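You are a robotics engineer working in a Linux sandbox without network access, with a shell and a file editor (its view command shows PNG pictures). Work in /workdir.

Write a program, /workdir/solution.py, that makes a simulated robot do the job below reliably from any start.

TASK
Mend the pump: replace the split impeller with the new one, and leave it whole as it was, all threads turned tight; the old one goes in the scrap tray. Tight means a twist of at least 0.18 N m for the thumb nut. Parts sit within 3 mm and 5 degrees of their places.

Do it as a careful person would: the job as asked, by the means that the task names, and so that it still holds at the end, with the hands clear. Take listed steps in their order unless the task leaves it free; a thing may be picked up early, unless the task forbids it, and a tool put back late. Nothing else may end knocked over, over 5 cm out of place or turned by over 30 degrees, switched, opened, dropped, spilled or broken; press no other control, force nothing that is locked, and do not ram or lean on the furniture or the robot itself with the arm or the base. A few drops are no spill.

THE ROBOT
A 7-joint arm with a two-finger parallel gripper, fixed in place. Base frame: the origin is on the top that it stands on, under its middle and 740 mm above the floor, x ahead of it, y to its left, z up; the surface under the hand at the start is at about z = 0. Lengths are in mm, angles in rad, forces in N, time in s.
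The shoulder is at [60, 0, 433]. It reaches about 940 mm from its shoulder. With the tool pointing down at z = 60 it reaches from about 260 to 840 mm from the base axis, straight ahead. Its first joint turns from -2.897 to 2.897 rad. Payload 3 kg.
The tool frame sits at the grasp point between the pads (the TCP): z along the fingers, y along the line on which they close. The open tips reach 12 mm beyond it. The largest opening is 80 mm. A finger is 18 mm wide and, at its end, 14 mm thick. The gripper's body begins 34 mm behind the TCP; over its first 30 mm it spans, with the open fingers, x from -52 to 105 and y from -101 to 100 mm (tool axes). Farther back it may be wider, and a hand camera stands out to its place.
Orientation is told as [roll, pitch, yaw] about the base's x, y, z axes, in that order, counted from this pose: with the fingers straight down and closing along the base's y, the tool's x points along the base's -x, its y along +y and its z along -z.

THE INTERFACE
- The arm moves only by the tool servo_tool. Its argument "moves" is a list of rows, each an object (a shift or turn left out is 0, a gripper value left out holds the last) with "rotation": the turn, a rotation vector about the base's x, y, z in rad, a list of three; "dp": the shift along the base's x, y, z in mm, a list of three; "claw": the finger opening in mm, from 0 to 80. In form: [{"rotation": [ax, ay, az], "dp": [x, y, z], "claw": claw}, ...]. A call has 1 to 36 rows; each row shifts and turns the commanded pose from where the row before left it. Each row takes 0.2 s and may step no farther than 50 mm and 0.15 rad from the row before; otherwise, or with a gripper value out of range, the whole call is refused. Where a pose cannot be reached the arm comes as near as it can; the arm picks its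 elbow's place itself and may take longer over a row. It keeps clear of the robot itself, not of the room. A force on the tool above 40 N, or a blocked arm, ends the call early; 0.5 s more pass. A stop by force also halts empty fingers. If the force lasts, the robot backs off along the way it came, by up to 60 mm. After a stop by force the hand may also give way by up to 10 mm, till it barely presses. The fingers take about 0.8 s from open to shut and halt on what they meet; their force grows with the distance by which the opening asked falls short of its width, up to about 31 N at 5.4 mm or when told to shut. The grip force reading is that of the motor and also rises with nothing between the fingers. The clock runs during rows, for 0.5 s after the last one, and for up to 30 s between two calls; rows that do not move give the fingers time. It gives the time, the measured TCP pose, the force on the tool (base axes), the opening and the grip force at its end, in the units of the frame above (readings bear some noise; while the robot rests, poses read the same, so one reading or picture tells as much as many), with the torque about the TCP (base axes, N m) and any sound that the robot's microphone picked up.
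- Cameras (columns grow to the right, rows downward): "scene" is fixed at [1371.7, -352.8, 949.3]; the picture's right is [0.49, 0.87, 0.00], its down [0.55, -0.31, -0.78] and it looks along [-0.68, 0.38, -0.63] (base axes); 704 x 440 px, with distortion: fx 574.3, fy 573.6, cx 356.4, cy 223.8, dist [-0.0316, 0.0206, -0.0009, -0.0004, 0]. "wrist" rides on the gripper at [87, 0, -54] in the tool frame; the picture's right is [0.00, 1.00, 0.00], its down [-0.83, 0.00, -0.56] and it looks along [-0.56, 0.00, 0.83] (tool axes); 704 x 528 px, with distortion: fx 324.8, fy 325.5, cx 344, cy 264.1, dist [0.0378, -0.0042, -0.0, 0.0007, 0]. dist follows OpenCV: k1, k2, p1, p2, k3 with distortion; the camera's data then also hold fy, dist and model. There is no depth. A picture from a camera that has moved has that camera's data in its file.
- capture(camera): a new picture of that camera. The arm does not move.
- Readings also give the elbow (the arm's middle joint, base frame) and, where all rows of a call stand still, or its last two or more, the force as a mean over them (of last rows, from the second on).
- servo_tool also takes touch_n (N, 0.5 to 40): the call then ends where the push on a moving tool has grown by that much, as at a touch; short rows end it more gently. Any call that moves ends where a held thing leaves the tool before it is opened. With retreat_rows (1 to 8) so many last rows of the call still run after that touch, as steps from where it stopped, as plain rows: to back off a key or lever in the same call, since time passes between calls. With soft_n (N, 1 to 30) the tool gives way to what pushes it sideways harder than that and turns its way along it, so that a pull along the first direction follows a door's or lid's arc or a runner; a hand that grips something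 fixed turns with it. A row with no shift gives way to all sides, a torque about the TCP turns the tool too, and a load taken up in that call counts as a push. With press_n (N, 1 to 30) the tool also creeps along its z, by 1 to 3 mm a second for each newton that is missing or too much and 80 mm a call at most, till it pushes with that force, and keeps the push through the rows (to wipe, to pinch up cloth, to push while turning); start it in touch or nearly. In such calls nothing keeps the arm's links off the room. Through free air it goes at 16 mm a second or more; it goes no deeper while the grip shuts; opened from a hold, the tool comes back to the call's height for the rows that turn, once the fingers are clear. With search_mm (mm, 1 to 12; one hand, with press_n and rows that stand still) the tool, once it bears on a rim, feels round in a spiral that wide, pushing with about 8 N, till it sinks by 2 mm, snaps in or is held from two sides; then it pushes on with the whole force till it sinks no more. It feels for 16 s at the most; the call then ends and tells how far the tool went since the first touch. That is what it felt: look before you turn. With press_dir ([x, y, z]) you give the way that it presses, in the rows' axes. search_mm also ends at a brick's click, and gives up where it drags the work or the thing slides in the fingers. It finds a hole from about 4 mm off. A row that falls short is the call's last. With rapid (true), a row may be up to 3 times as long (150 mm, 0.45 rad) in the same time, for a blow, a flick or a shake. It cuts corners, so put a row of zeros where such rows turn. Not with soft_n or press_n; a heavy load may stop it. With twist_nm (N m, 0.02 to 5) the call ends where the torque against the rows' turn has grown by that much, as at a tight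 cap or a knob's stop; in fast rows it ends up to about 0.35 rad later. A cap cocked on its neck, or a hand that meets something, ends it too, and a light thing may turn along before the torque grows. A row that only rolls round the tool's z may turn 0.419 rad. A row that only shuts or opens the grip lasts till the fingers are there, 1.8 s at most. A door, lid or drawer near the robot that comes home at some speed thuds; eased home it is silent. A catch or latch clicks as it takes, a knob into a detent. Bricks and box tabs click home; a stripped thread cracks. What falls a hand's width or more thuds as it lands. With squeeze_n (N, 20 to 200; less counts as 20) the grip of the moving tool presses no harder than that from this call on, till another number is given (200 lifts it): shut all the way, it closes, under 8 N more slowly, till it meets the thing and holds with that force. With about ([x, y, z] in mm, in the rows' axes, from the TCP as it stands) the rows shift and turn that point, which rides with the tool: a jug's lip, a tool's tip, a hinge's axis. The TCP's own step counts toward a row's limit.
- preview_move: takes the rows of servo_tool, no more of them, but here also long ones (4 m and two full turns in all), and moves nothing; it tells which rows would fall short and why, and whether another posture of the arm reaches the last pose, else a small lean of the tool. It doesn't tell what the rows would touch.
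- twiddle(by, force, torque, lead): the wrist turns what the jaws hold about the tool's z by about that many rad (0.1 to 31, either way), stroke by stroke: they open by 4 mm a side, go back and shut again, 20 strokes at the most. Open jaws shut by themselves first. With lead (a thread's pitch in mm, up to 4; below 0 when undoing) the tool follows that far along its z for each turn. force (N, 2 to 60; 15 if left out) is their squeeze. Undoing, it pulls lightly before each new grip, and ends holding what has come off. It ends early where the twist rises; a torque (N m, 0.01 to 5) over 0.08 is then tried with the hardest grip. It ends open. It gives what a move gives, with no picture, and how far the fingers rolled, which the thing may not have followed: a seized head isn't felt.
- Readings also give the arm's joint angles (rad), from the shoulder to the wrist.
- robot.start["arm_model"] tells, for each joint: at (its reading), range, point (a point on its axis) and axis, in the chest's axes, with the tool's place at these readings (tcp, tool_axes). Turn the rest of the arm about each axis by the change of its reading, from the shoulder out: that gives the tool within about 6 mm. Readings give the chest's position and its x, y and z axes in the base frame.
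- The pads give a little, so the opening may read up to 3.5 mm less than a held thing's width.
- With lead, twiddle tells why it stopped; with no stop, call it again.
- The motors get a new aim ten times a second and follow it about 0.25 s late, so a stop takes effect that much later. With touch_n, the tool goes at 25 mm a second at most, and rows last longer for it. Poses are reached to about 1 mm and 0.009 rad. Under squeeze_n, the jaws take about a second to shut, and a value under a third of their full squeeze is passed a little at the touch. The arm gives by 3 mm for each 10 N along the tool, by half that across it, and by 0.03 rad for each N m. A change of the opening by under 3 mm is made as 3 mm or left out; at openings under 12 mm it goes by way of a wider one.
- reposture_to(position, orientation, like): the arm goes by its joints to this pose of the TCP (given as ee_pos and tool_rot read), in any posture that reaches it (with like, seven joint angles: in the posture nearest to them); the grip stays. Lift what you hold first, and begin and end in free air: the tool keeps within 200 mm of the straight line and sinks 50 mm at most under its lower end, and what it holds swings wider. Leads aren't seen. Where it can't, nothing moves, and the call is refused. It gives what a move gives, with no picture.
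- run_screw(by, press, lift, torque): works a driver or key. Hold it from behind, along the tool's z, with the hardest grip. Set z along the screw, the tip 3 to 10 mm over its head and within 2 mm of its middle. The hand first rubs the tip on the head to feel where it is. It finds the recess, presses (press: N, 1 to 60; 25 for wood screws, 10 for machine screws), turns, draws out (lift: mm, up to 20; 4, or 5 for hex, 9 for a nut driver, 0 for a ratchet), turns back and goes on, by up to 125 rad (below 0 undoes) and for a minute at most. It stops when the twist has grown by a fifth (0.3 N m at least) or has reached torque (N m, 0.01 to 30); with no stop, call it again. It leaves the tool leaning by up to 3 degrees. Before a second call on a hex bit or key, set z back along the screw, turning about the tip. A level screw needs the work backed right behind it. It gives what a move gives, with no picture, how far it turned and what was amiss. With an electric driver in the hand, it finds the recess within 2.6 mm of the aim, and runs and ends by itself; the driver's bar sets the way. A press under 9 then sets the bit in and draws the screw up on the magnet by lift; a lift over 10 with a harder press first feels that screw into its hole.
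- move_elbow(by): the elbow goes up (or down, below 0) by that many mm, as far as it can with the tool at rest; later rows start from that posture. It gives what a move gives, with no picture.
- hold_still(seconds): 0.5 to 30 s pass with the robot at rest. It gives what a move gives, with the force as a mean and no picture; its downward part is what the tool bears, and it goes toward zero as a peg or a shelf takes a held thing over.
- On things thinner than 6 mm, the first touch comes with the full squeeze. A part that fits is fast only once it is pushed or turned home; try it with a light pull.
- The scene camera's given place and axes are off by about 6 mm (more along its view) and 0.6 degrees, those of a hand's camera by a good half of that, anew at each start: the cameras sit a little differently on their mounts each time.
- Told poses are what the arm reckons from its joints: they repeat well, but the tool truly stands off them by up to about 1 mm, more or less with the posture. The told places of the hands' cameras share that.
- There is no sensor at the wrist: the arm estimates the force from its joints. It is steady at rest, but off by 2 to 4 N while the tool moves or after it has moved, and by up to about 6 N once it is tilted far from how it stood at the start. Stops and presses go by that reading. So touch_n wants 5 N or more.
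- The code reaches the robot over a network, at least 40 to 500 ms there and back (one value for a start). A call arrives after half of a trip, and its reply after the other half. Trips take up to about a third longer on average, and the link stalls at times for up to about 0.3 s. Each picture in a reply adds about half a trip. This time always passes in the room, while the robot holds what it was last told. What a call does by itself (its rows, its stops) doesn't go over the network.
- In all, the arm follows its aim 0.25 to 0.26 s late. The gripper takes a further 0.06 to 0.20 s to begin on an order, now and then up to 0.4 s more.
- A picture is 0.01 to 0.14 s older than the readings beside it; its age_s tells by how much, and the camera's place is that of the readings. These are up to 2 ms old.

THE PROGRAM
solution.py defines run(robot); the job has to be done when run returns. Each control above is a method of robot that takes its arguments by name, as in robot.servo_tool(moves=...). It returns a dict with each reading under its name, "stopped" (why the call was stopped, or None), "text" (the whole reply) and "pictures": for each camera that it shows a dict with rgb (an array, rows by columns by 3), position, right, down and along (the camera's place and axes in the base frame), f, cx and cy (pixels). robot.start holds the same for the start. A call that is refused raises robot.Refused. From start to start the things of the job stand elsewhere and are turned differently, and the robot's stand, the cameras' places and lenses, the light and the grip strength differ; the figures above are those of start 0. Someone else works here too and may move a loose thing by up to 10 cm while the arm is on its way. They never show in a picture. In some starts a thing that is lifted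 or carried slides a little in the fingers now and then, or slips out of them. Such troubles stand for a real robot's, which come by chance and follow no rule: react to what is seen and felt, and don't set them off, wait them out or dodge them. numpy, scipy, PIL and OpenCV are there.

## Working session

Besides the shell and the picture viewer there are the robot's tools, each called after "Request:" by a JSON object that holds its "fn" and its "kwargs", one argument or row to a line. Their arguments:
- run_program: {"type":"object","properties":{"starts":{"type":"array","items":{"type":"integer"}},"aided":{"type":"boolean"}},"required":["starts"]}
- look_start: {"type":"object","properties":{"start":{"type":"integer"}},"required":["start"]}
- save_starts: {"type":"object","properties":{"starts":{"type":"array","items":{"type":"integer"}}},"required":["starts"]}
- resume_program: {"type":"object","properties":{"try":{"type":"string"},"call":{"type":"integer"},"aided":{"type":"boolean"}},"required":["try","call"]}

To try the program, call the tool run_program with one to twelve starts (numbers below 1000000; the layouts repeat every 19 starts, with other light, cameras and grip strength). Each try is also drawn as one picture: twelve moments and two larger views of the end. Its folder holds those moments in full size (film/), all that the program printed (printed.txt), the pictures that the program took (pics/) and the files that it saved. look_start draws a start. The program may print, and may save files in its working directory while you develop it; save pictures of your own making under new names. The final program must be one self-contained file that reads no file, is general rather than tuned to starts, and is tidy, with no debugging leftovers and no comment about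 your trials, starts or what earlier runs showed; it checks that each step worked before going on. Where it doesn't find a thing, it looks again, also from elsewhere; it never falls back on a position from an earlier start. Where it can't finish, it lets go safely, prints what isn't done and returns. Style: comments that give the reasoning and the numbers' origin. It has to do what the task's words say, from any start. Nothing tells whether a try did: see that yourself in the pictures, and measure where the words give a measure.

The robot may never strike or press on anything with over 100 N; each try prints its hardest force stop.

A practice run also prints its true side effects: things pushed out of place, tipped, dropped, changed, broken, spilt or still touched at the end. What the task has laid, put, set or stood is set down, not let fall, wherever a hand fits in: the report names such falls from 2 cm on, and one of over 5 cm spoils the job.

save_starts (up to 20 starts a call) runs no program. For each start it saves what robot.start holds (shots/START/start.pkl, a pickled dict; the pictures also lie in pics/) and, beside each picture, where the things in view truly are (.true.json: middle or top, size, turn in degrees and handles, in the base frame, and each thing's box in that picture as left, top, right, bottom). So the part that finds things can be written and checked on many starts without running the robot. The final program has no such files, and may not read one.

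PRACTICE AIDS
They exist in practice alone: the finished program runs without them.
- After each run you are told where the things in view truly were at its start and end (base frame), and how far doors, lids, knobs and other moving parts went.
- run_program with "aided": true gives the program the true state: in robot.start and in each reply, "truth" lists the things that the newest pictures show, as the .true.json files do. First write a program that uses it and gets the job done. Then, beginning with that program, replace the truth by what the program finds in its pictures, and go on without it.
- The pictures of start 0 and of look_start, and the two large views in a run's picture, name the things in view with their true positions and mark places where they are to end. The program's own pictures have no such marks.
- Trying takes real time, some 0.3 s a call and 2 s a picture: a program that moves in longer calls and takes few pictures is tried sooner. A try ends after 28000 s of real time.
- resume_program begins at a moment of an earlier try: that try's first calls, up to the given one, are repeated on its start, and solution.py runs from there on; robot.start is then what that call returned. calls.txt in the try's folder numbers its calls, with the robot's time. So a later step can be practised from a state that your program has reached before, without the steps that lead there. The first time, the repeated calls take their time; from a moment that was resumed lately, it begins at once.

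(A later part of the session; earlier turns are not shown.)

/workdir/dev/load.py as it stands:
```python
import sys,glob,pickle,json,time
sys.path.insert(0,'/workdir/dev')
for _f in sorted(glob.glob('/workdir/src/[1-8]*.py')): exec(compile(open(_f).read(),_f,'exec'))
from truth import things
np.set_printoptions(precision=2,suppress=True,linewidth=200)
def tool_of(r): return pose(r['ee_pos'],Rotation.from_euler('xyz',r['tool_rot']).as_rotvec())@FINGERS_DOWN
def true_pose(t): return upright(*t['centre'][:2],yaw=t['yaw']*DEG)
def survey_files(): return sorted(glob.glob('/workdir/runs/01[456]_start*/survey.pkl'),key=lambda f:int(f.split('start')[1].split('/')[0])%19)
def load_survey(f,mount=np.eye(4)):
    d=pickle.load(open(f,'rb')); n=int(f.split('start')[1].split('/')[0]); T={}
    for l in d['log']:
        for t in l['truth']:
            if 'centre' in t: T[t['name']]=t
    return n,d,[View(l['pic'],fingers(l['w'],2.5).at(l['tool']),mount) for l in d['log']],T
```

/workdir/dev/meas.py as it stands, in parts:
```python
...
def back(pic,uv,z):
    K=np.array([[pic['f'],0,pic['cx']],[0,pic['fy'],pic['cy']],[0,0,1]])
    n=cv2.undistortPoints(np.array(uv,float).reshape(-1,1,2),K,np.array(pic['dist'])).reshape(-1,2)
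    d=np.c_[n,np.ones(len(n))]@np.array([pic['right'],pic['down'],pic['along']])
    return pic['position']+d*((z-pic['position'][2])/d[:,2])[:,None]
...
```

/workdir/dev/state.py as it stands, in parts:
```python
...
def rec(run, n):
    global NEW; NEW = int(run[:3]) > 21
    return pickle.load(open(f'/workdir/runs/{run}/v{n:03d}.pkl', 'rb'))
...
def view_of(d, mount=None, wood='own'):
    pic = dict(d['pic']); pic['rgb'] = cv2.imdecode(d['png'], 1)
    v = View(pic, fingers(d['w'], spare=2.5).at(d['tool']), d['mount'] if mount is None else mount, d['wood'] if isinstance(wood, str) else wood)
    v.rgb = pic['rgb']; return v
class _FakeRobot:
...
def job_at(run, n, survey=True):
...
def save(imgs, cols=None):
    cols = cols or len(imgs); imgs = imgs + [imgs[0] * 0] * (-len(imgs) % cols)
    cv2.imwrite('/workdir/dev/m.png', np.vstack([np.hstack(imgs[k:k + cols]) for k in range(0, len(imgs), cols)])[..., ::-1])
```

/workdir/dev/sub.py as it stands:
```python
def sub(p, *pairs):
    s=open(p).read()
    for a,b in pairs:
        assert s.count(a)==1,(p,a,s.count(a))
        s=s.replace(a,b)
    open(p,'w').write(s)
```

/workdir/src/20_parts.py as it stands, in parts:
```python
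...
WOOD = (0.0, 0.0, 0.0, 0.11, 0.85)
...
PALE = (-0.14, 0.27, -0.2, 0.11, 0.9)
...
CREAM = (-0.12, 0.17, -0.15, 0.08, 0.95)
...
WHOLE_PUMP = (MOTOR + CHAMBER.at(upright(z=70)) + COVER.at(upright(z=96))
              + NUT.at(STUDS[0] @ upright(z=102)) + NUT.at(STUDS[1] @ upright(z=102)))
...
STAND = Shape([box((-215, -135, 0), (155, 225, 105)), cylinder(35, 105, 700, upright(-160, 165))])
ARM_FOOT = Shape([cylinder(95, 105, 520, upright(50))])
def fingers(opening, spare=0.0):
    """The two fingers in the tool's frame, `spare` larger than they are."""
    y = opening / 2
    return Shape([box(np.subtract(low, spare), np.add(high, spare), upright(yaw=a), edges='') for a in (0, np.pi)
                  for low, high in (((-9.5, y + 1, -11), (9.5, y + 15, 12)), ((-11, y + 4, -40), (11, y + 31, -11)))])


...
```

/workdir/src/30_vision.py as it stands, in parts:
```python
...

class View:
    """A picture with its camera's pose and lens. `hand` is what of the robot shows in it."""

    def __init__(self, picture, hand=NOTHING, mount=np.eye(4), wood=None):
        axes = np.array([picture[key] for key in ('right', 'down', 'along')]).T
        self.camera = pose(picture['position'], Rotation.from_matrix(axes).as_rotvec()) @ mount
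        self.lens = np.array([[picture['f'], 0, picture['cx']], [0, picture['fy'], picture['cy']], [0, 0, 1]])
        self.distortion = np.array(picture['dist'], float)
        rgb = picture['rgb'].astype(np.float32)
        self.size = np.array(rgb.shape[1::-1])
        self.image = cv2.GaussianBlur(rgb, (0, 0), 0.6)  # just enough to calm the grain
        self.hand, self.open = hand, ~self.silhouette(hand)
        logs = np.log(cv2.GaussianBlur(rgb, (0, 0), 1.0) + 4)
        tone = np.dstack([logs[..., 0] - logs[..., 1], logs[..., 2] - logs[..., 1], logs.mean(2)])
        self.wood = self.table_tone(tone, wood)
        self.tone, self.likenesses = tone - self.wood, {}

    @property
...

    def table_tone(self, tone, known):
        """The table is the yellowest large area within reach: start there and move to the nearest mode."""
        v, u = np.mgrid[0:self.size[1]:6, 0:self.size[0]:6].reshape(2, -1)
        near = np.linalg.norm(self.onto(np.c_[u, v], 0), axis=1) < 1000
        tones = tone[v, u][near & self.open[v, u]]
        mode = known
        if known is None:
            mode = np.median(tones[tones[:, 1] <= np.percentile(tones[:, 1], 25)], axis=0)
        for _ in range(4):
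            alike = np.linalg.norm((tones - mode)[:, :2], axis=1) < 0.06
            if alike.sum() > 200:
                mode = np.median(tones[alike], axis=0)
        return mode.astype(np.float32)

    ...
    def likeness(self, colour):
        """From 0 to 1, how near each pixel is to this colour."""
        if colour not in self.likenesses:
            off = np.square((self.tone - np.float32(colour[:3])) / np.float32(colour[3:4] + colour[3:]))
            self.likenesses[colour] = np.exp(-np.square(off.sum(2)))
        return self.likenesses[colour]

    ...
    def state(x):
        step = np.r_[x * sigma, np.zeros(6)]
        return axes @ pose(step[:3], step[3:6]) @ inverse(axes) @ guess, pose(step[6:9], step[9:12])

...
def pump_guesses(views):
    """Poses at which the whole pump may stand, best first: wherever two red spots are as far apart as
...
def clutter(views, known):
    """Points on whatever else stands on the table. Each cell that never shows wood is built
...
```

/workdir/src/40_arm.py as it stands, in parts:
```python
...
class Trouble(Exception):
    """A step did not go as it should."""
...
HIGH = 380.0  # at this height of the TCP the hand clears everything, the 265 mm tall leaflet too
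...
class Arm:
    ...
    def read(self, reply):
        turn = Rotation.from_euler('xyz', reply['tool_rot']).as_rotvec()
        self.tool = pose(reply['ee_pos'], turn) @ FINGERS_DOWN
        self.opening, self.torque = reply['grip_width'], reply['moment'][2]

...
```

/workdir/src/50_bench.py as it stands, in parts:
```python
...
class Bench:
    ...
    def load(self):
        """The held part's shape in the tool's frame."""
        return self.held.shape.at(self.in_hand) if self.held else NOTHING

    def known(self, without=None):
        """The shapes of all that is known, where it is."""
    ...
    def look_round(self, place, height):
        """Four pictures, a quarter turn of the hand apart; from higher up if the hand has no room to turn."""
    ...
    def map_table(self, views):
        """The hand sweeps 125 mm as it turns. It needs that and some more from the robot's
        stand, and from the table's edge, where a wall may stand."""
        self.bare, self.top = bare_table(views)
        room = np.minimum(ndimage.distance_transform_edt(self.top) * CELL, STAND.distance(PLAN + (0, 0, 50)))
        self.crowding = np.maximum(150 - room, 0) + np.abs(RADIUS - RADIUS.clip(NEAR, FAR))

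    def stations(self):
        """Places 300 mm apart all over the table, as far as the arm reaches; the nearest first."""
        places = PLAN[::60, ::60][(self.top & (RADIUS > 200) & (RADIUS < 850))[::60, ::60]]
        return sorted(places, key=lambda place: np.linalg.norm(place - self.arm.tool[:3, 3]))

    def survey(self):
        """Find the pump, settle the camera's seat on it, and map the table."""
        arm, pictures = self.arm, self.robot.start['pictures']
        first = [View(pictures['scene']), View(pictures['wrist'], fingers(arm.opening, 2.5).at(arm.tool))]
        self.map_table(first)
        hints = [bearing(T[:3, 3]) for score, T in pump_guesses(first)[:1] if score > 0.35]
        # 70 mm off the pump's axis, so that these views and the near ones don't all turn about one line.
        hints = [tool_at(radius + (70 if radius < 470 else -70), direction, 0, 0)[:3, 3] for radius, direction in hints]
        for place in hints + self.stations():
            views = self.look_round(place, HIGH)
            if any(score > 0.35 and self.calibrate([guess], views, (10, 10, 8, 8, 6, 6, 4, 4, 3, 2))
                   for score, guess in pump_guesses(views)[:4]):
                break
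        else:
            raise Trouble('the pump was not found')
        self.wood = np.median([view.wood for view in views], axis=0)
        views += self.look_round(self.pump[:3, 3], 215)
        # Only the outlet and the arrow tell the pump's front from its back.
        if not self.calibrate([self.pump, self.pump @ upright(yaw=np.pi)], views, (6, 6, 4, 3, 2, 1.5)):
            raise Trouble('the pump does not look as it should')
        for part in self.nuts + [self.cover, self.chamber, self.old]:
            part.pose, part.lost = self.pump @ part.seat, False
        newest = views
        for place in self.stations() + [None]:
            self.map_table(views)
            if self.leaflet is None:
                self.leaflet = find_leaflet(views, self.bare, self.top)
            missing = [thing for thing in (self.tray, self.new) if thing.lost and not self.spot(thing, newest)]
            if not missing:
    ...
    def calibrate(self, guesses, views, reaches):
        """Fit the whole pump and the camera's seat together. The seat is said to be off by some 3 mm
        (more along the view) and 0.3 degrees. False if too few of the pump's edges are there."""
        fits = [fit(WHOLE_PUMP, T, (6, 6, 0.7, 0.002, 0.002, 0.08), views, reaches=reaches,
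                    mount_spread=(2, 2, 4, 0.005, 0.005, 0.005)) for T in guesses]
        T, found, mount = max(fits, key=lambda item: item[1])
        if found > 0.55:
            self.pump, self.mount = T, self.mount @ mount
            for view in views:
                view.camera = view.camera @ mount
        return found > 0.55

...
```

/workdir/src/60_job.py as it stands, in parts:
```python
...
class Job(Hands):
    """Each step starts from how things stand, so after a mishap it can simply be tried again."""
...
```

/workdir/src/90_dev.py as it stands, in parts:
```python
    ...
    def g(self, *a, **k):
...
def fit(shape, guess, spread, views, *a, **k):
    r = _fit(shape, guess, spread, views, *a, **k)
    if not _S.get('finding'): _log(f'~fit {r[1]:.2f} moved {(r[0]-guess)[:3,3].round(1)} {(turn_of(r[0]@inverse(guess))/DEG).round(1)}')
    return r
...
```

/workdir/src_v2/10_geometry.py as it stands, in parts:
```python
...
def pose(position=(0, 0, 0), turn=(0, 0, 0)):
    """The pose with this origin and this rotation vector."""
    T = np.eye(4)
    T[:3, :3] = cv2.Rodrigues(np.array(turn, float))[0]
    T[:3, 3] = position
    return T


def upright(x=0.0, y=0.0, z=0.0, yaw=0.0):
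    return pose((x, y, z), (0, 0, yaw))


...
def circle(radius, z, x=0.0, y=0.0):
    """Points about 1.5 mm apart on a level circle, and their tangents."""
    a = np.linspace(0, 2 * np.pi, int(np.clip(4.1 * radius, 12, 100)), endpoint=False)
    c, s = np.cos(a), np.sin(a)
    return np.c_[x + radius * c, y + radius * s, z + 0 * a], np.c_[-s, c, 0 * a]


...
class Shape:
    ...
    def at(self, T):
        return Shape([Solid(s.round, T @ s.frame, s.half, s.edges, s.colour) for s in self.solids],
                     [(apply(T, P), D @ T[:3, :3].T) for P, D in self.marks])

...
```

View /workdir/dev/m.png

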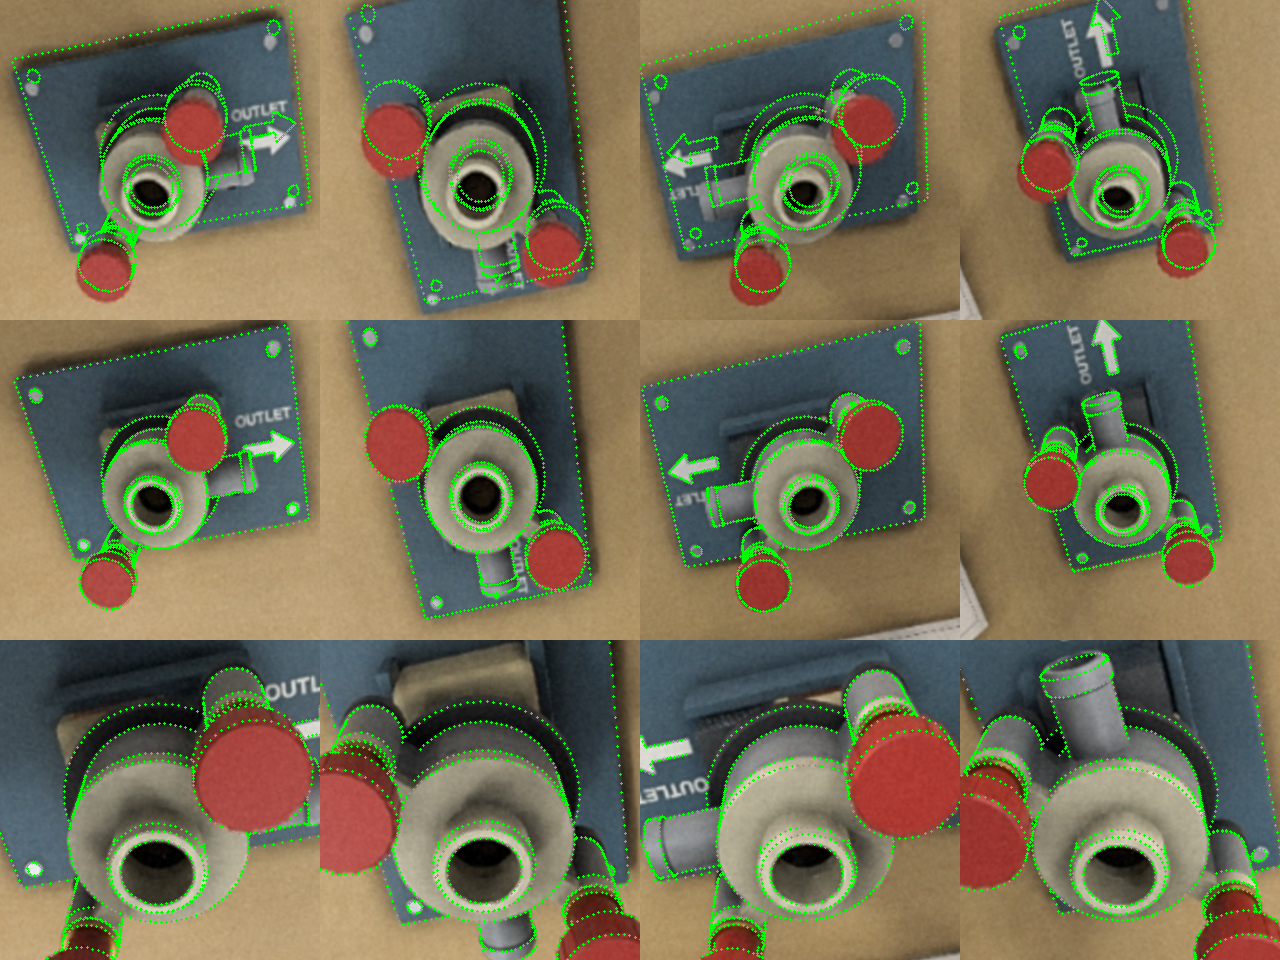

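```bash
cd /workdir; cat > dev/a7.py <<'E'
import os; os.environ['OMP_NUM_THREADS']=os.environ['OPENBLAS_NUM_THREADS']='1'
exec(open('/workdir/dev/state.py').read())
import multiprocessing; cv2.setNumThreads(1)
MS=(2,2,4,.005,.005,.005); S=(6,6,.7,.002,.002,.08)
RS=[(10,10,8,8,6,6,4,4,3,2),np.geomspace(20,2,18),np.geomspace(30,2,24),np.geomspace(20,2,30)]
def one(a):
    run,seed=a; r=np.random.default_rng(seed); m=rec(run,13)['mount']@pose(r.normal(0,1,3)*(4,4,8),r.normal(0,.01,3))
    v=[view_of(rec(run,n),m) for n in (1,2,3,4)]; g=[x for x in pump_guesses(v)[:4]]
    out=[]
    for R in RS:
        fs=[]
        for s,T in g[:2]:
            fs.append(fit(WHOLE_PUMP,T,S,v,reaches=R,mount_spread=MS)[1])
            if fs[-1]>.65: break
        out.append((fs[0],max(fs)) if fs else (0,0))
    return g[0][0] if g else 0,np.array(out)
runs=[d.split('/')[-1] for d in sorted(glob.glob('/workdir/runs/02[467]_start*')) if 'start55' not in d]
with multiprocessing.Pool(2) as p: res=p.map(one,[(r,k) for k,r in enumerate(runs)],1)
print('guess score',np.sort([s for s,_ in res]).round(2))
A=np.array([o for _,o in res])
for k in range(len(RS)): print(k,'first ok',(A[:,k,0]>.65).mean().round(2),'two ok',(A[:,k,1]>.65).mean().round(2),np.sort(A[:,k,1])[:10].round(2))
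E
time python3 dev/a7.py
```

```text
guess score [0.34 0.36 0.36 0.38 0.4  0.41 0.42 0.43 0.43 0.45 0.45 0.46 0.47 0.47 0.48 0.49 0.49 0.49 0.51 0.52 0.53 0.54 0.55 0.56 0.56 0.58 0.58 0.58 0.58 0.59 0.59 0.61 0.62 0.63 0.65]
0 first ok 0.6 two ok 0.66 [0.39 0.39 0.39 0.4  0.4  0.4  0.41 0.41 0.44 0.45]
1 first ok 0.8 two ok 0.89 [0.38 0.41 0.42 0.46 0.77 0.78 0.8  0.8  0.8  0.82]
2 first ok 0.97 two ok 1.0 [0.77 0.78 0.8  0.8  0.8  0.82 0.82 0.82 0.83 0.84]
3 first ok 0.91 two ok 0.97 [0.46 0.77 0.78 0.8  0.8  0.8  0.82 0.82 0.82 0.84]
real	1m45.210s
user	3m25.662s
sys	0m0.391s
```

```bash
cd /workdir; grep -n "SPOT\|TROUBLE\|choose_grasp" runs/027_start56/log.txt | head -14 | cut -c1-180; cat > dev/a8.py <<'E'
exec(open('/workdir/dev/state.py').read())
job=job_at('027_start56',9); p=job.new.pose[:3,3]; print(p)
c=job.clutter; near=c[np.linalg.norm(c[:,:2]-p[:2],axis=1)<200]; print(len(near))
img=np.zeros(job.top.shape+(3,),np.uint8); img[job.top]=(70,70,70); img[job.bare]=(150,120,70)
for q in c[np.argsort(c[:,2])]:
    x,y=((q[:2]+950)/5).round().astype(int); img[y,x]=(255,int(q[2]/300*255),0)
cv2.circle(img,tuple(int(x) for x in (p[:2]+950)/5),3,(0,0,255),-1)
img=cv2.resize(img[90:354,180:][::-1],None,fx=2,fy=2,interpolation=0); img=np.pad(img,((0,0),(0,704-img.shape[1]),(0,0)))
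save([img]+[job.views[k].rgb for k in (0,2,5)],2)
E
python3 dev/a8.py
```

```text
24:  SPOT scrap tray views 8 fallen False -> True [609.6 214.2  -2. ] yaw 122.6 tilt 0.0 cpu 2.0 | T [610.0, 216.0, 15.0] yaw -57.0 tilt 0
25:  SPOT new impeller views 8 fallen False -> True [640.9  41.4  -0.3] yaw 15.4 tilt 0.0 cpu 1.9 | T [642.0, 43.0, 11.0] yaw 16.0 tilt 0
179:      choose_grasp(inlet cover) -> [ 0.  0. 20.] yaw -135.0 tilt 180.0 w 26.5
227:      choose_grasp(pump chamber) -> [ 0.  0. 22.] yaw -160.0 tilt 180.0 w 52
263:      choose_grasp(split impeller) -> [ 0.   0.  26.6] yaw -150.0 tilt 180.0 w 14
315:        !! TROUBLE there is no room to take the new impeller
328:  SPOT new impeller views 4 fallen True -> True [641.6  41.8   0.4] yaw 15.7 tilt 0.0 cpu 7.7 | T [642.0, 43.0, 11.0] yaw 16.0 tilt 0
339:        !! TROUBLE there is no room to take the new impeller
352:  SPOT new impeller views 4 fallen True -> False  cpu 7.5 | T [642.0, 43.0, 11.0] yaw 16.0 tilt 0
361:  SPOT new impeller views 4 fallen True -> True [641.4  41.4   1.2] yaw 16.7 tilt 4.8 cpu 6.9 | T [642.0, 43.0, 11.0] yaw 16.0 tilt 0
383:  SPOT split impeller views 4 fallen False -> False  cpu 1.0
389:        !! TROUBLE there is no room to take the new impeller
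402:  SPOT new impeller views 4 fallen True -> False  cpu 8.4 | T [642.0, 43.0, 11.0] yaw 16.0 tilt 0
411:  SPOT new impeller views 4 fallen True -> True [641.4  41.5   1.1] yaw 15.8 tilt 0.0 cpu 6.7 | T [642.0, 43.0, 11.0] yaw 16.0 tilt 0
[640.85  41.42  -0.32]
5712
```

View /workdir/dev/m.png

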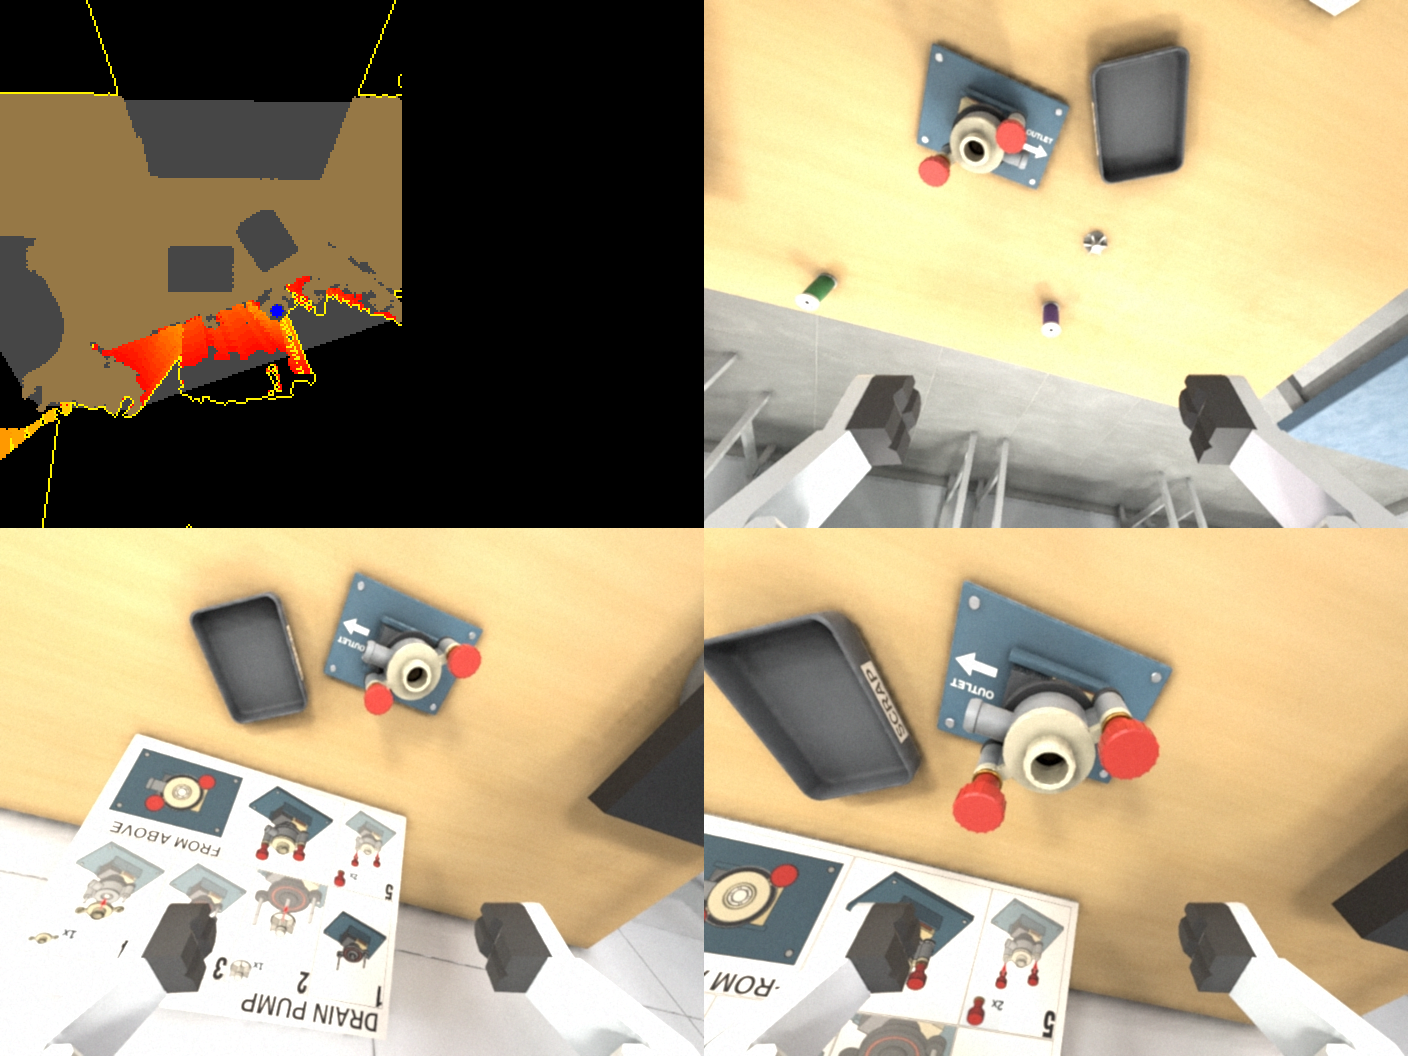

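Request:
{"fn": "save_starts", "kwargs": {
  "starts": [100,101,102,103,104,105,106,107,108,109,110,111,112,113,114,115,116,117,118,119]
}}

```text
shots/100: start.pkl, pics/000_scene.true.json, pics/000_wrist.true.json
shots/101: start.pkl, pics/000_scene.true.json, pics/000_wrist.true.json
shots/102: start.pkl, pics/000_scene.true.json, pics/000_wrist.true.json
shots/103: start.pkl, pics/000_scene.true.json, pics/000_wrist.true.json
shots/104: start.pkl, pics/000_scene.true.json, pics/000_wrist.true.json
shots/105: start.pkl, pics/000_scene.true.json, pics/000_wrist.true.json
shots/106: start.pkl, pics/000_scene.true.json, pics/000_wrist.true.json
shots/107: start.pkl, pics/000_scene.true.json, pics/000_wrist.true.json
shots/108: start.pkl, pics/000_scene.true.json, pics/000_wrist.true.json
shots/109: start.pkl, pics/000_scene.true.json, pics/000_wrist.true.json
shots/110: start.pkl, pics/000_scene.true.json, pics/000_wrist.true.json
shots/111: start.pkl, pics/000_scene.true.json, pics/000_wrist.true.json
shots/112: start.pkl, pics/000_scene.true.json, pics/000_wrist.true.json
shots/113: start.pkl, pics/000_scene.true.json, pics/000_wrist.true.json
shots/114: start.pkl, pics/000_scene.true.json, pics/000_wrist.true.json
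shots/115: start.pkl, pics/000_scene.true.json, pics/000_wrist.true.json
shots/116: start.pkl, pics/000_scene.true.json, pics/000_wrist.true.json
shots/117: start.pkl, pics/000_scene.true.json, pics/000_wrist.true.json
shots/118: start.pkl, pics/000_scene.true.json, pics/000_wrist.true.json
shots/119: start.pkl, pics/000_scene.true.json, pics/000_wrist.true.json
```

Request:
{"fn": "save_starts", "kwargs": {
  "starts": [120,121,122,123,124,125,126,127,128,129,130,131,132,133,134,135,136,137,138,139]
}}

```text
shots/120: start.pkl, pics/000_scene.true.json, pics/000_wrist.true.json
shots/121: start.pkl, pics/000_scene.true.json, pics/000_wrist.true.json
shots/122: start.pkl, pics/000_scene.true.json, pics/000_wrist.true.json
shots/123: start.pkl, pics/000_scene.true.json, pics/000_wrist.true.json
shots/124: start.pkl, pics/000_scene.true.json, pics/000_wrist.true.json
shots/125: start.pkl, pics/000_scene.true.json, pics/000_wrist.true.json
shots/126: start.pkl, pics/000_scene.true.json, pics/000_wrist.true.json
shots/127: start.pkl, pics/000_scene.true.json, pics/000_wrist.true.json
shots/128: start.pkl, pics/000_scene.true.json, pics/000_wrist.true.json
shots/129: start.pkl, pics/000_scene.true.json, pics/000_wrist.true.json
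shots/130: start.pkl, pics/000_scene.true.json, pics/000_wrist.true.json
shots/131: start.pkl, pics/000_scene.true.json, pics/000_wrist.true.json
shots/132: start.pkl, pics/000_scene.true.json, pics/000_wrist.true.json
shots/133: start.pkl, pics/000_scene.true.json, pics/000_wrist.true.json
shots/134: start.pkl, pics/000_scene.true.json, pics/000_wrist.true.json
shots/135: start.pkl, pics/000_scene.true.json, pics/000_wrist.true.json
shots/136: start.pkl, pics/000_scene.true.json, pics/000_wrist.true.json
shots/137: start.pkl, pics/000_scene.true.json, pics/000_wrist.true.json
shots/138: start.pkl, pics/000_scene.true.json, pics/000_wrist.true.json
shots/139: start.pkl, pics/000_scene.true.json, pics/000_wrist.true.json
```

Request:
{"fn": "save_starts", "kwargs": {
  "starts": [140,141,142,143,144,145,146,147,148,149,150,151,152,153,154,155,156,157,158,159]
}}

```text
shots/140: start.pkl, pics/000_scene.true.json, pics/000_wrist.true.json
shots/141: start.pkl, pics/000_scene.true.json, pics/000_wrist.true.json
shots/142: start.pkl, pics/000_scene.true.json, pics/000_wrist.true.json
shots/143: start.pkl, pics/000_scene.true.json, pics/000_wrist.true.json
shots/144: start.pkl, pics/000_scene.true.json, pics/000_wrist.true.json
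shots/145: start.pkl, pics/000_scene.true.json, pics/000_wrist.true.json
shots/146: start.pkl, pics/000_scene.true.json, pics/000_wrist.true.json
shots/147: start.pkl, pics/000_scene.true.json, pics/000_wrist.true.json
shots/148: start.pkl, pics/000_scene.true.json, pics/000_wrist.true.json
shots/149: start.pkl, pics/000_scene.true.json, pics/000_wrist.true.json
shots/150: start.pkl, pics/000_scene.true.json, pics/000_wrist.true.json
shots/151: start.pkl, pics/000_scene.true.json, pics/000_wrist.true.json
shots/152: start.pkl, pics/000_scene.true.json, pics/000_wrist.true.json
shots/153: start.pkl, pics/000_scene.true.json, pics/000_wrist.true.json
shots/154: start.pkl, pics/000_scene.true.json, pics/000_wrist.true.json
shots/155: start.pkl, pics/000_scene.true.json, pics/000_wrist.true.json
shots/156: start.pkl, pics/000_scene.true.json, pics/000_wrist.true.json
shots/157: start.pkl, pics/000_scene.true.json, pics/000_wrist.true.json
shots/158: start.pkl, pics/000_scene.true.json, pics/000_wrist.true.json
shots/159: start.pkl, pics/000_scene.true.json, pics/000_wrist.true.json
```

Request:
{"fn": "save_starts", "kwargs": {
  "starts": [160,161,162,163,164,165,166,167,168,169,170,171,172,173,174,175,176,177,178,179]
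}}

```text
shots/160: start.pkl, pics/000_scene.true.json, pics/000_wrist.true.json
shots/161: start.pkl, pics/000_scene.true.json, pics/000_wrist.true.json
shots/162: start.pkl, pics/000_scene.true.json, pics/000_wrist.true.json
shots/163: start.pkl, pics/000_scene.true.json, pics/000_wrist.true.json
shots/164: start.pkl, pics/000_scene.true.json, pics/000_wrist.true.json
shots/165: start.pkl, pics/000_scene.true.json, pics/000_wrist.true.json
shots/166: start.pkl, pics/000_scene.true.json, pics/000_wrist.true.json
shots/167: start.pkl, pics/000_scene.true.json, pics/000_wrist.true.json
shots/168: start.pkl, pics/000_scene.true.json, pics/000_wrist.true.json
shots/169: start.pkl, pics/000_scene.true.json, pics/000_wrist.true.json
shots/170: start.pkl, pics/000_scene.true.json, pics/000_wrist.true.json
shots/171: start.pkl, pics/000_scene.true.json, pics/000_wrist.true.json
shots/172: start.pkl, pics/000_scene.true.json, pics/000_wrist.true.json
shots/173: start.pkl, pics/000_scene.true.json, pics/000_wrist.true.json
shots/174: start.pkl, pics/000_scene.true.json, pics/000_wrist.true.json
shots/175: start.pkl, pics/000_scene.true.json, pics/000_wrist.true.json
shots/176: start.pkl, pics/000_scene.true.json, pics/000_wrist.true.json
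shots/177: start.pkl, pics/000_scene.true.json, pics/000_wrist.true.json
shots/178: start.pkl, pics/000_scene.true.json, pics/000_wrist.true.json
shots/179: start.pkl, pics/000_scene.true.json, pics/000_wrist.true.json
```

Request:
{"fn": "save_starts", "kwargs": {
  "starts": [180,181,182,183,184,185,186,187,188,189,190,191,192,193,194,195,196,197,198,56]
}}

```text
shots/180: start.pkl, pics/000_scene.true.json, pics/000_wrist.true.json
shots/181: start.pkl, pics/000_scene.true.json, pics/000_wrist.true.json
shots/182: start.pkl, pics/000_scene.true.json, pics/000_wrist.true.json
shots/183: start.pkl, pics/000_scene.true.json, pics/000_wrist.true.json
shots/184: start.pkl, pics/000_scene.true.json, pics/000_wrist.true.json
shots/185: start.pkl, pics/000_scene.true.json, pics/000_wrist.true.json
shots/186: start.pkl, pics/000_scene.true.json, pics/000_wrist.true.json
shots/187: start.pkl, pics/000_scene.true.json, pics/000_wrist.true.json
shots/188: start.pkl, pics/000_scene.true.json, pics/000_wrist.true.json
shots/189: start.pkl, pics/000_scene.true.json, pics/000_wrist.true.json
shots/190: start.pkl, pics/000_scene.true.json, pics/000_wrist.true.json
shots/191: start.pkl, pics/000_scene.true.json, pics/000_wrist.true.json
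shots/192: start.pkl, pics/000_scene.true.json, pics/000_wrist.true.json
shots/193: start.pkl, pics/000_scene.true.json, pics/000_wrist.true.json
shots/194: start.pkl, pics/000_scene.true.json, pics/000_wrist.true.json
shots/195: start.pkl, pics/000_scene.true.json, pics/000_wrist.true.json
shots/196: start.pkl, pics/000_scene.true.json, pics/000_wrist.true.json
shots/197: start.pkl, pics/000_scene.true.json, pics/000_wrist.true.json
shots/198: start.pkl, pics/000_scene.true.json, pics/000_wrist.true.json
shots/56: start.pkl, pics/000_scene.true.json, pics/000_wrist.true.json
```

```bash
cd /workdir; cat > dev/b1.py <<'E'
exec(open('/workdir/dev/state.py').read())
rows=[]
for d in glob.glob('/workdir/shots/*'):
    n=int(d.split('/')[-1]); s=pickle.load(open(d+'/start.pkl','rb')); job=Job(_FakeRobot()); job.arm.read(s)
    first=[View(s['pictures']['scene']),View(s['pictures']['wrist'],fingers(80,2.5).at(job.arm.tool))]
    v=first[1]; rgb=s['pictures']['wrist']['rgb']; m=(v.likeness(WOOD)>.3)&v.open
    g=pump_guesses(first); T=[t for f in ('scene','wrist') for t in json.load(open(f'{d}/pics/000_{f}.true.json')) ] if 0 else None
    f=rgb.astype(np.float32); noise=np.median(np.abs(f-cv2.GaussianBlur(f,(0,0),2))[m])*1.48
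    sharp=np.percentile(np.abs(cv2.Laplacian(cv2.GaussianBlur(f.mean(2),(0,0),.8),-1)),99.7)
    srgb=s['pictures']['scene']['rgb']; sm=first[0].likeness(WOOD)>.5
    rows.append((n,*np.median(rgb[m],axis=0),(rgb[m][:,0]>250).mean(),*v.wood[:2],noise,sharp,g[0][0] if g else 0,*(g[0][1][:2,3] if g else (0,0)),np.median(srgb[sm][:,0])))
R=np.array(rows); np.save('dev/cams.npy',R)
np.set_printoptions(linewidth=200,precision=2)
print('n R G B burnt rg bg noise sharp score x y sceneR')
for name,k in (('red',1),('rg',5),('bg',6),('noise',7),('sharp',8),('score',9),('sceneR',12)):
    o=R[np.argsort(R[:,k])]; print(name,np.percentile(R[:,k],[0,5,25,50,75,95,100]),'low',o[:4,0],'high',o[-6:,0])
print(R[np.argsort(-R[:,1])][:8])
for L in range(19):
    r=R[R[:,0]%19==L]; off=np.linalg.norm(r[:,10:12]-np.median(r[:,10:12],axis=0),axis=1)
    if off.max()>30: print('pump guess off',r[off>30][:,[0,9,10,11]])
E
python3 dev/b1.py
```

```text
n R G B burnt rg bg noise sharp score x y sceneR
red [119.  137.4 156.  168.  180.  196.1 251. ] low [115. 179. 156. 137.] high [ 16. 177. 194. 136. 166.  56.]
rg [0.05 0.08 0.11 0.13 0.16 0.19 0.28] low [180. 117. 124. 181.] high [ 12. 198. 136.   8.   3.  10.]
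bg [-0.45 -0.38 -0.34 -0.31 -0.29 -0.26 -0.24] low [ 10.   5. 136. 123.] high [103.   7. 181. 180. 118. 163.]
noise [0.82 0.87 1.04 1.32 1.84 2.41 2.52] low [121. 180. 182.   1.] high [143. 137. 100. 117. 157. 107.]
sharp [11.48 18.28 23.71 31.19 39.14 47.72 56.92] low [174. 168. 151. 159.] high [100. 119. 101.  16.  14. 197.]
score [0.4  0.49 0.53 0.58 0.61 0.67 0.72] low [105. 178. 163. 111.] high [142. 106. 155. 143. 189.  15.]
sceneR [131.  140.9 151.  162.  172.  197.3 222. ] low [115. 173. 189. 121.] high [198. 153. 194. 138. 177. 186.]
[[ 56.   251.   211.   149.     0.5    0.17  -0.34   1.84  41.14   0.54 447.89 144.41 175.  ]
 [166.   223.   187.   127.     0.     0.17  -0.37   2.16  25.05   0.62 495.57 145.43 194.  ]
 [136.   219.   177.   120.     0.     0.21  -0.38   0.95  25.31   0.6  143.52 487.36 185.  ]
 [194.   210.   178.   122.     0.     0.16  -0.36   1.22  36.03   0.63 182.45 453.94 204.  ]
 [177.   203.   179.   133.     0.     0.12  -0.29   1.38  29.1    0.63 549.19 146.37 222.  ]
 [ 16.   197.   174.   124.     0.     0.12  -0.33   1.85  51.77   0.57 550.06  94.68 148.  ]
 [ 13.   196.   167.   114.     0.     0.16  -0.37   1.21  30.57   0.6  357.74 348.43 168.  ]
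 [169.   196.   168.   121.     0.     0.15  -0.33   1.34  40.1    0.56 159.34 443.26 167.  ]]
```

```bash
cd /workdir; python3 - <<'E'
exec(open('dev/sub.py').read())
sub('src/30_vision.py',
('''        logs = np.log(cv2.GaussianBlur(rgb, (0, 0), 1.0) + 4)
        tone = np.dstack([logs[..., 0] - logs[..., 1], logs[..., 2] - logs[..., 1], logs.mean(2)])
        self.wood = self.table_tone(tone, wood)
        self.tone, self.likenesses = tone - self.wood, {}
''','''        smooth = cv2.GaussianBlur(rgb, (0, 0), 1.0)
        self.logs, self.burnt = np.log(smooth + 4), smooth > 248
        self.wood, self.likenesses = self.table_tone(wood), {}
'''),
('''    def table_tone(self, tone, known):''','''    def table_tone(self, known):'''),
('''        tones = tone[v, u][near & self.open[v, u]]
''','''        tones = self.logs[v, u][near & self.open[v, u] & ~self.burnt[v, u].any(1)] @ TONE
'''),
('''        """From 0 to 1, how near each pixel is to this colour."""
        if colour not in self.likenesses:
            off = np.square((self.tone - np.float32(colour[:3])) / np.float32(colour[3:4] + colour[3:]))
''','''        """From 0 to 1, how near each pixel is to this colour. A burnt-out
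        channel may really be up to a quarter brighter, if that suits the colour."""
        if colour not in self.likenesses:
            tone = self.wood + np.float32(colour[:3])
            levels = self.logs - np.float32([tone[0], 0, tone[1]])  # all three alike where the hue is right
            logs = self.logs + self.burnt * np.minimum(levels.max(2, keepdims=True) - levels, 0.22)
            off = np.square((logs @ TONE - tone) / np.float32(colour[3:4] + colour[3:]))
'''),
('''class View:
''','''TONE = np.float32([[1, -1, 0], [0, -1, 1], [1 / 3] * 3]).T  # from the logs of red, green and blue to a colour as told above


class View:
'''))
sub('src/50_bench.py',
('''        for place in hints + self.stations():
            views = self.look_round(place, HIGH)
            if any(score > 0.35 and self.calibrate([guess], views, (10, 10, 8, 8, 6, 6, 4, 4, 3, 2))
                   for score, guess in pump_guesses(views)[:4]):
                break
        else:
            raise Trouble('the pump was not found')
        self.wood = np.median([view.wood for view in views], axis=0)
        views += self.look_round(self.pump[:3, 3], 215)
        # Only the outlet and the arrow tell the pump's front from its back.
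        if not self.calibrate([self.pump, self.pump @ upright(yaw=np.pi)], views, (6, 6, 4, 3, 2, 1.5)):
            raise Trouble('the pump does not look as it should')
''','''        for place in hints + self.stations():
            views = self.look_round(place, HIGH)
            if any(score > 0.25 and self.calibrate([guess], views, np.geomspace(30, 2, 24))
                   for score, guess in pump_guesses(views)[:4]):
                self.wood = np.median([view.wood for view in views], axis=0)
                views += self.look_round(self.pump[:3, 3], 215)
                # Only the outlet and the arrow tell the pump's front from its back.
                if self.calibrate([self.pump, self.pump @ upright(yaw=np.pi)], views, np.geomspace(10, 1.5, 12)):
                    break
        else:
            raise Trouble('the pump was not found')
'''),
('''(more along the view) and 0.3 degrees. False if too few of the pump's edges are there."""''',
 '''(more along the view) and 0.3 degrees. A true fit finds 0.7 to 0.9 of the edges, a false one under 0.6."""'''),
('''        if found > 0.55:
            self.pump, self.mount''','''        if found > 0.62:
            self.pump, self.mount'''),
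("return found > 0.55","return found > 0.62"))
E
cat > dev/b2.py <<'E'
exec(open('/workdir/dev/state.py').read())
job=job_at('027_start56',9); p=job.new.pose[:3,3]; print(p, job.wood,[v.wood for v in job.views[:4]])
job.wood=np.median([view_of(rec('027_start56',k),wood=None).wood for k in (1,2,3,4)],axis=0); print(job.wood)
views=[view_of(rec('027_start56',k),job.mount,job.wood) for k in range(1,9)]
job.map_table(views); c=clutter(views, job.known() + STAND + ARM_FOOT)
img=np.zeros(job.top.shape+(3,),np.uint8); img[job.top]=(70,70,70); img[job.bare]=(150,120,70)
for q in c[np.argsort(c[:,2])]:
    x,y=((q[:2]+950)/5).round().astype(int); img[y,x]=(255,int(q[2]/300*255),0)
cv2.circle(img,tuple(int(x) for x in (p[:2]+950)/5),3,(0,0,255),-1)
img=cv2.resize(img[90:354,180:][::-1],None,fx=2,fy=2,interpolation=0); img=np.pad(img,((0,0),(0,704-img.shape[1]),(0,0)))
g=lambda a:(np.clip(a,0,1)*255).astype(np.uint8)[...,None].repeat(3,2)
v=view_of(rec('027_start56',36),job.mount,job.wood)
save([img,g(views[0].likeness(WOOD)),v.rgb,np.dstack([g(v.likeness(c))[...,0] for c in (CREAM,WOOD,PALE)])],2)
E
grep -n "LOOK\|SPOT new" runs/027_start56/log.txt | sed -n '28,44p' | cut -c1-100; python3 dev/b2.py
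```

```text
279:      LOOK 27 (call 147) T: split impeller [609.0, 216.0] z [67.0, 90.0] yaw 36.0 tilt 1
303:        LOOK 28 (call 152) T: split impeller [610.0, 213.0] z [4.0, 26.0] yaw 41.0 tilt 0
321:  LOOK 29 (call 156) T: new impeller [642.0, 43.0] z [0.0, 22.0] yaw 16.0 tilt 0
323:  LOOK 30 (call 158) T: new impeller [642.0, 43.0] z [0.0, 22.0] yaw 16.0 tilt 0
325:  LOOK 31 (call 160) T: new impeller [642.0, 43.0] z [0.0, 22.0] yaw 16.0 tilt 0
327:  LOOK 32 (call 162) T: new impeller [642.0, 43.0] z [0.0, 22.0] yaw 16.0 tilt 0
328:  SPOT new impeller views 4 fallen True -> True [641.6  41.8   0.4] yaw 15.7 tilt 0.0 cpu 7.7 | 
345:  LOOK 33 (call 166) T: new impeller [642.0, 43.0] z [0.0, 22.0] yaw 16.0 tilt 0
347:  LOOK 34 (call 168) T: new impeller [642.0, 43.0] z [0.0, 22.0] yaw 16.0 tilt 0
349:  LOOK 35 (call 170) T: new impeller [642.0, 43.0] z [0.0, 22.0] yaw 16.0 tilt 0
351:  LOOK 36 (call 172) T: new impeller [642.0, 43.0] z [0.0, 22.0] yaw 16.0 tilt 0
352:  SPOT new impeller views 4 fallen True -> False  cpu 7.5 | T [642.0, 43.0, 11.0] yaw 16.0 tilt 
354:  LOOK 37 (call 174) T: new impeller [642.0, 43.0] z [0.0, 22.0] yaw 16.0 tilt 0
356:  LOOK 38 (call 176) T: new impeller [642.0, 43.0] z [0.0, 22.0] yaw 16.0 tilt 0
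358:  LOOK 39 (call 178) T: new impeller [642.0, 43.0] z [0.0, 22.0] yaw 16.0 tilt 0
360:  LOOK 40 (call 180) T: new impeller [642.0, 43.0] z [0.0, 22.0] yaw 16.0 tilt 0
361:  SPOT new impeller views 4 fallen True -> True [641.4  41.4   1.2] yaw 16.7 tilt 4.8 cpu 6.9 | 
[640.85  41.42  -0.32] [ 0.18 -0.36  5.26] [array([ 0.18, -0.35,  5.23], dtype=float32), array([ 0.18, -0.35,  5.2 ], dtype=float32), array([ 0.18, -0.35,  5.15], dtype=float32), array([ 0.18, -0.34,  5.21], dtype=float32)]
[ 0.18 -0.35  5.21]
```

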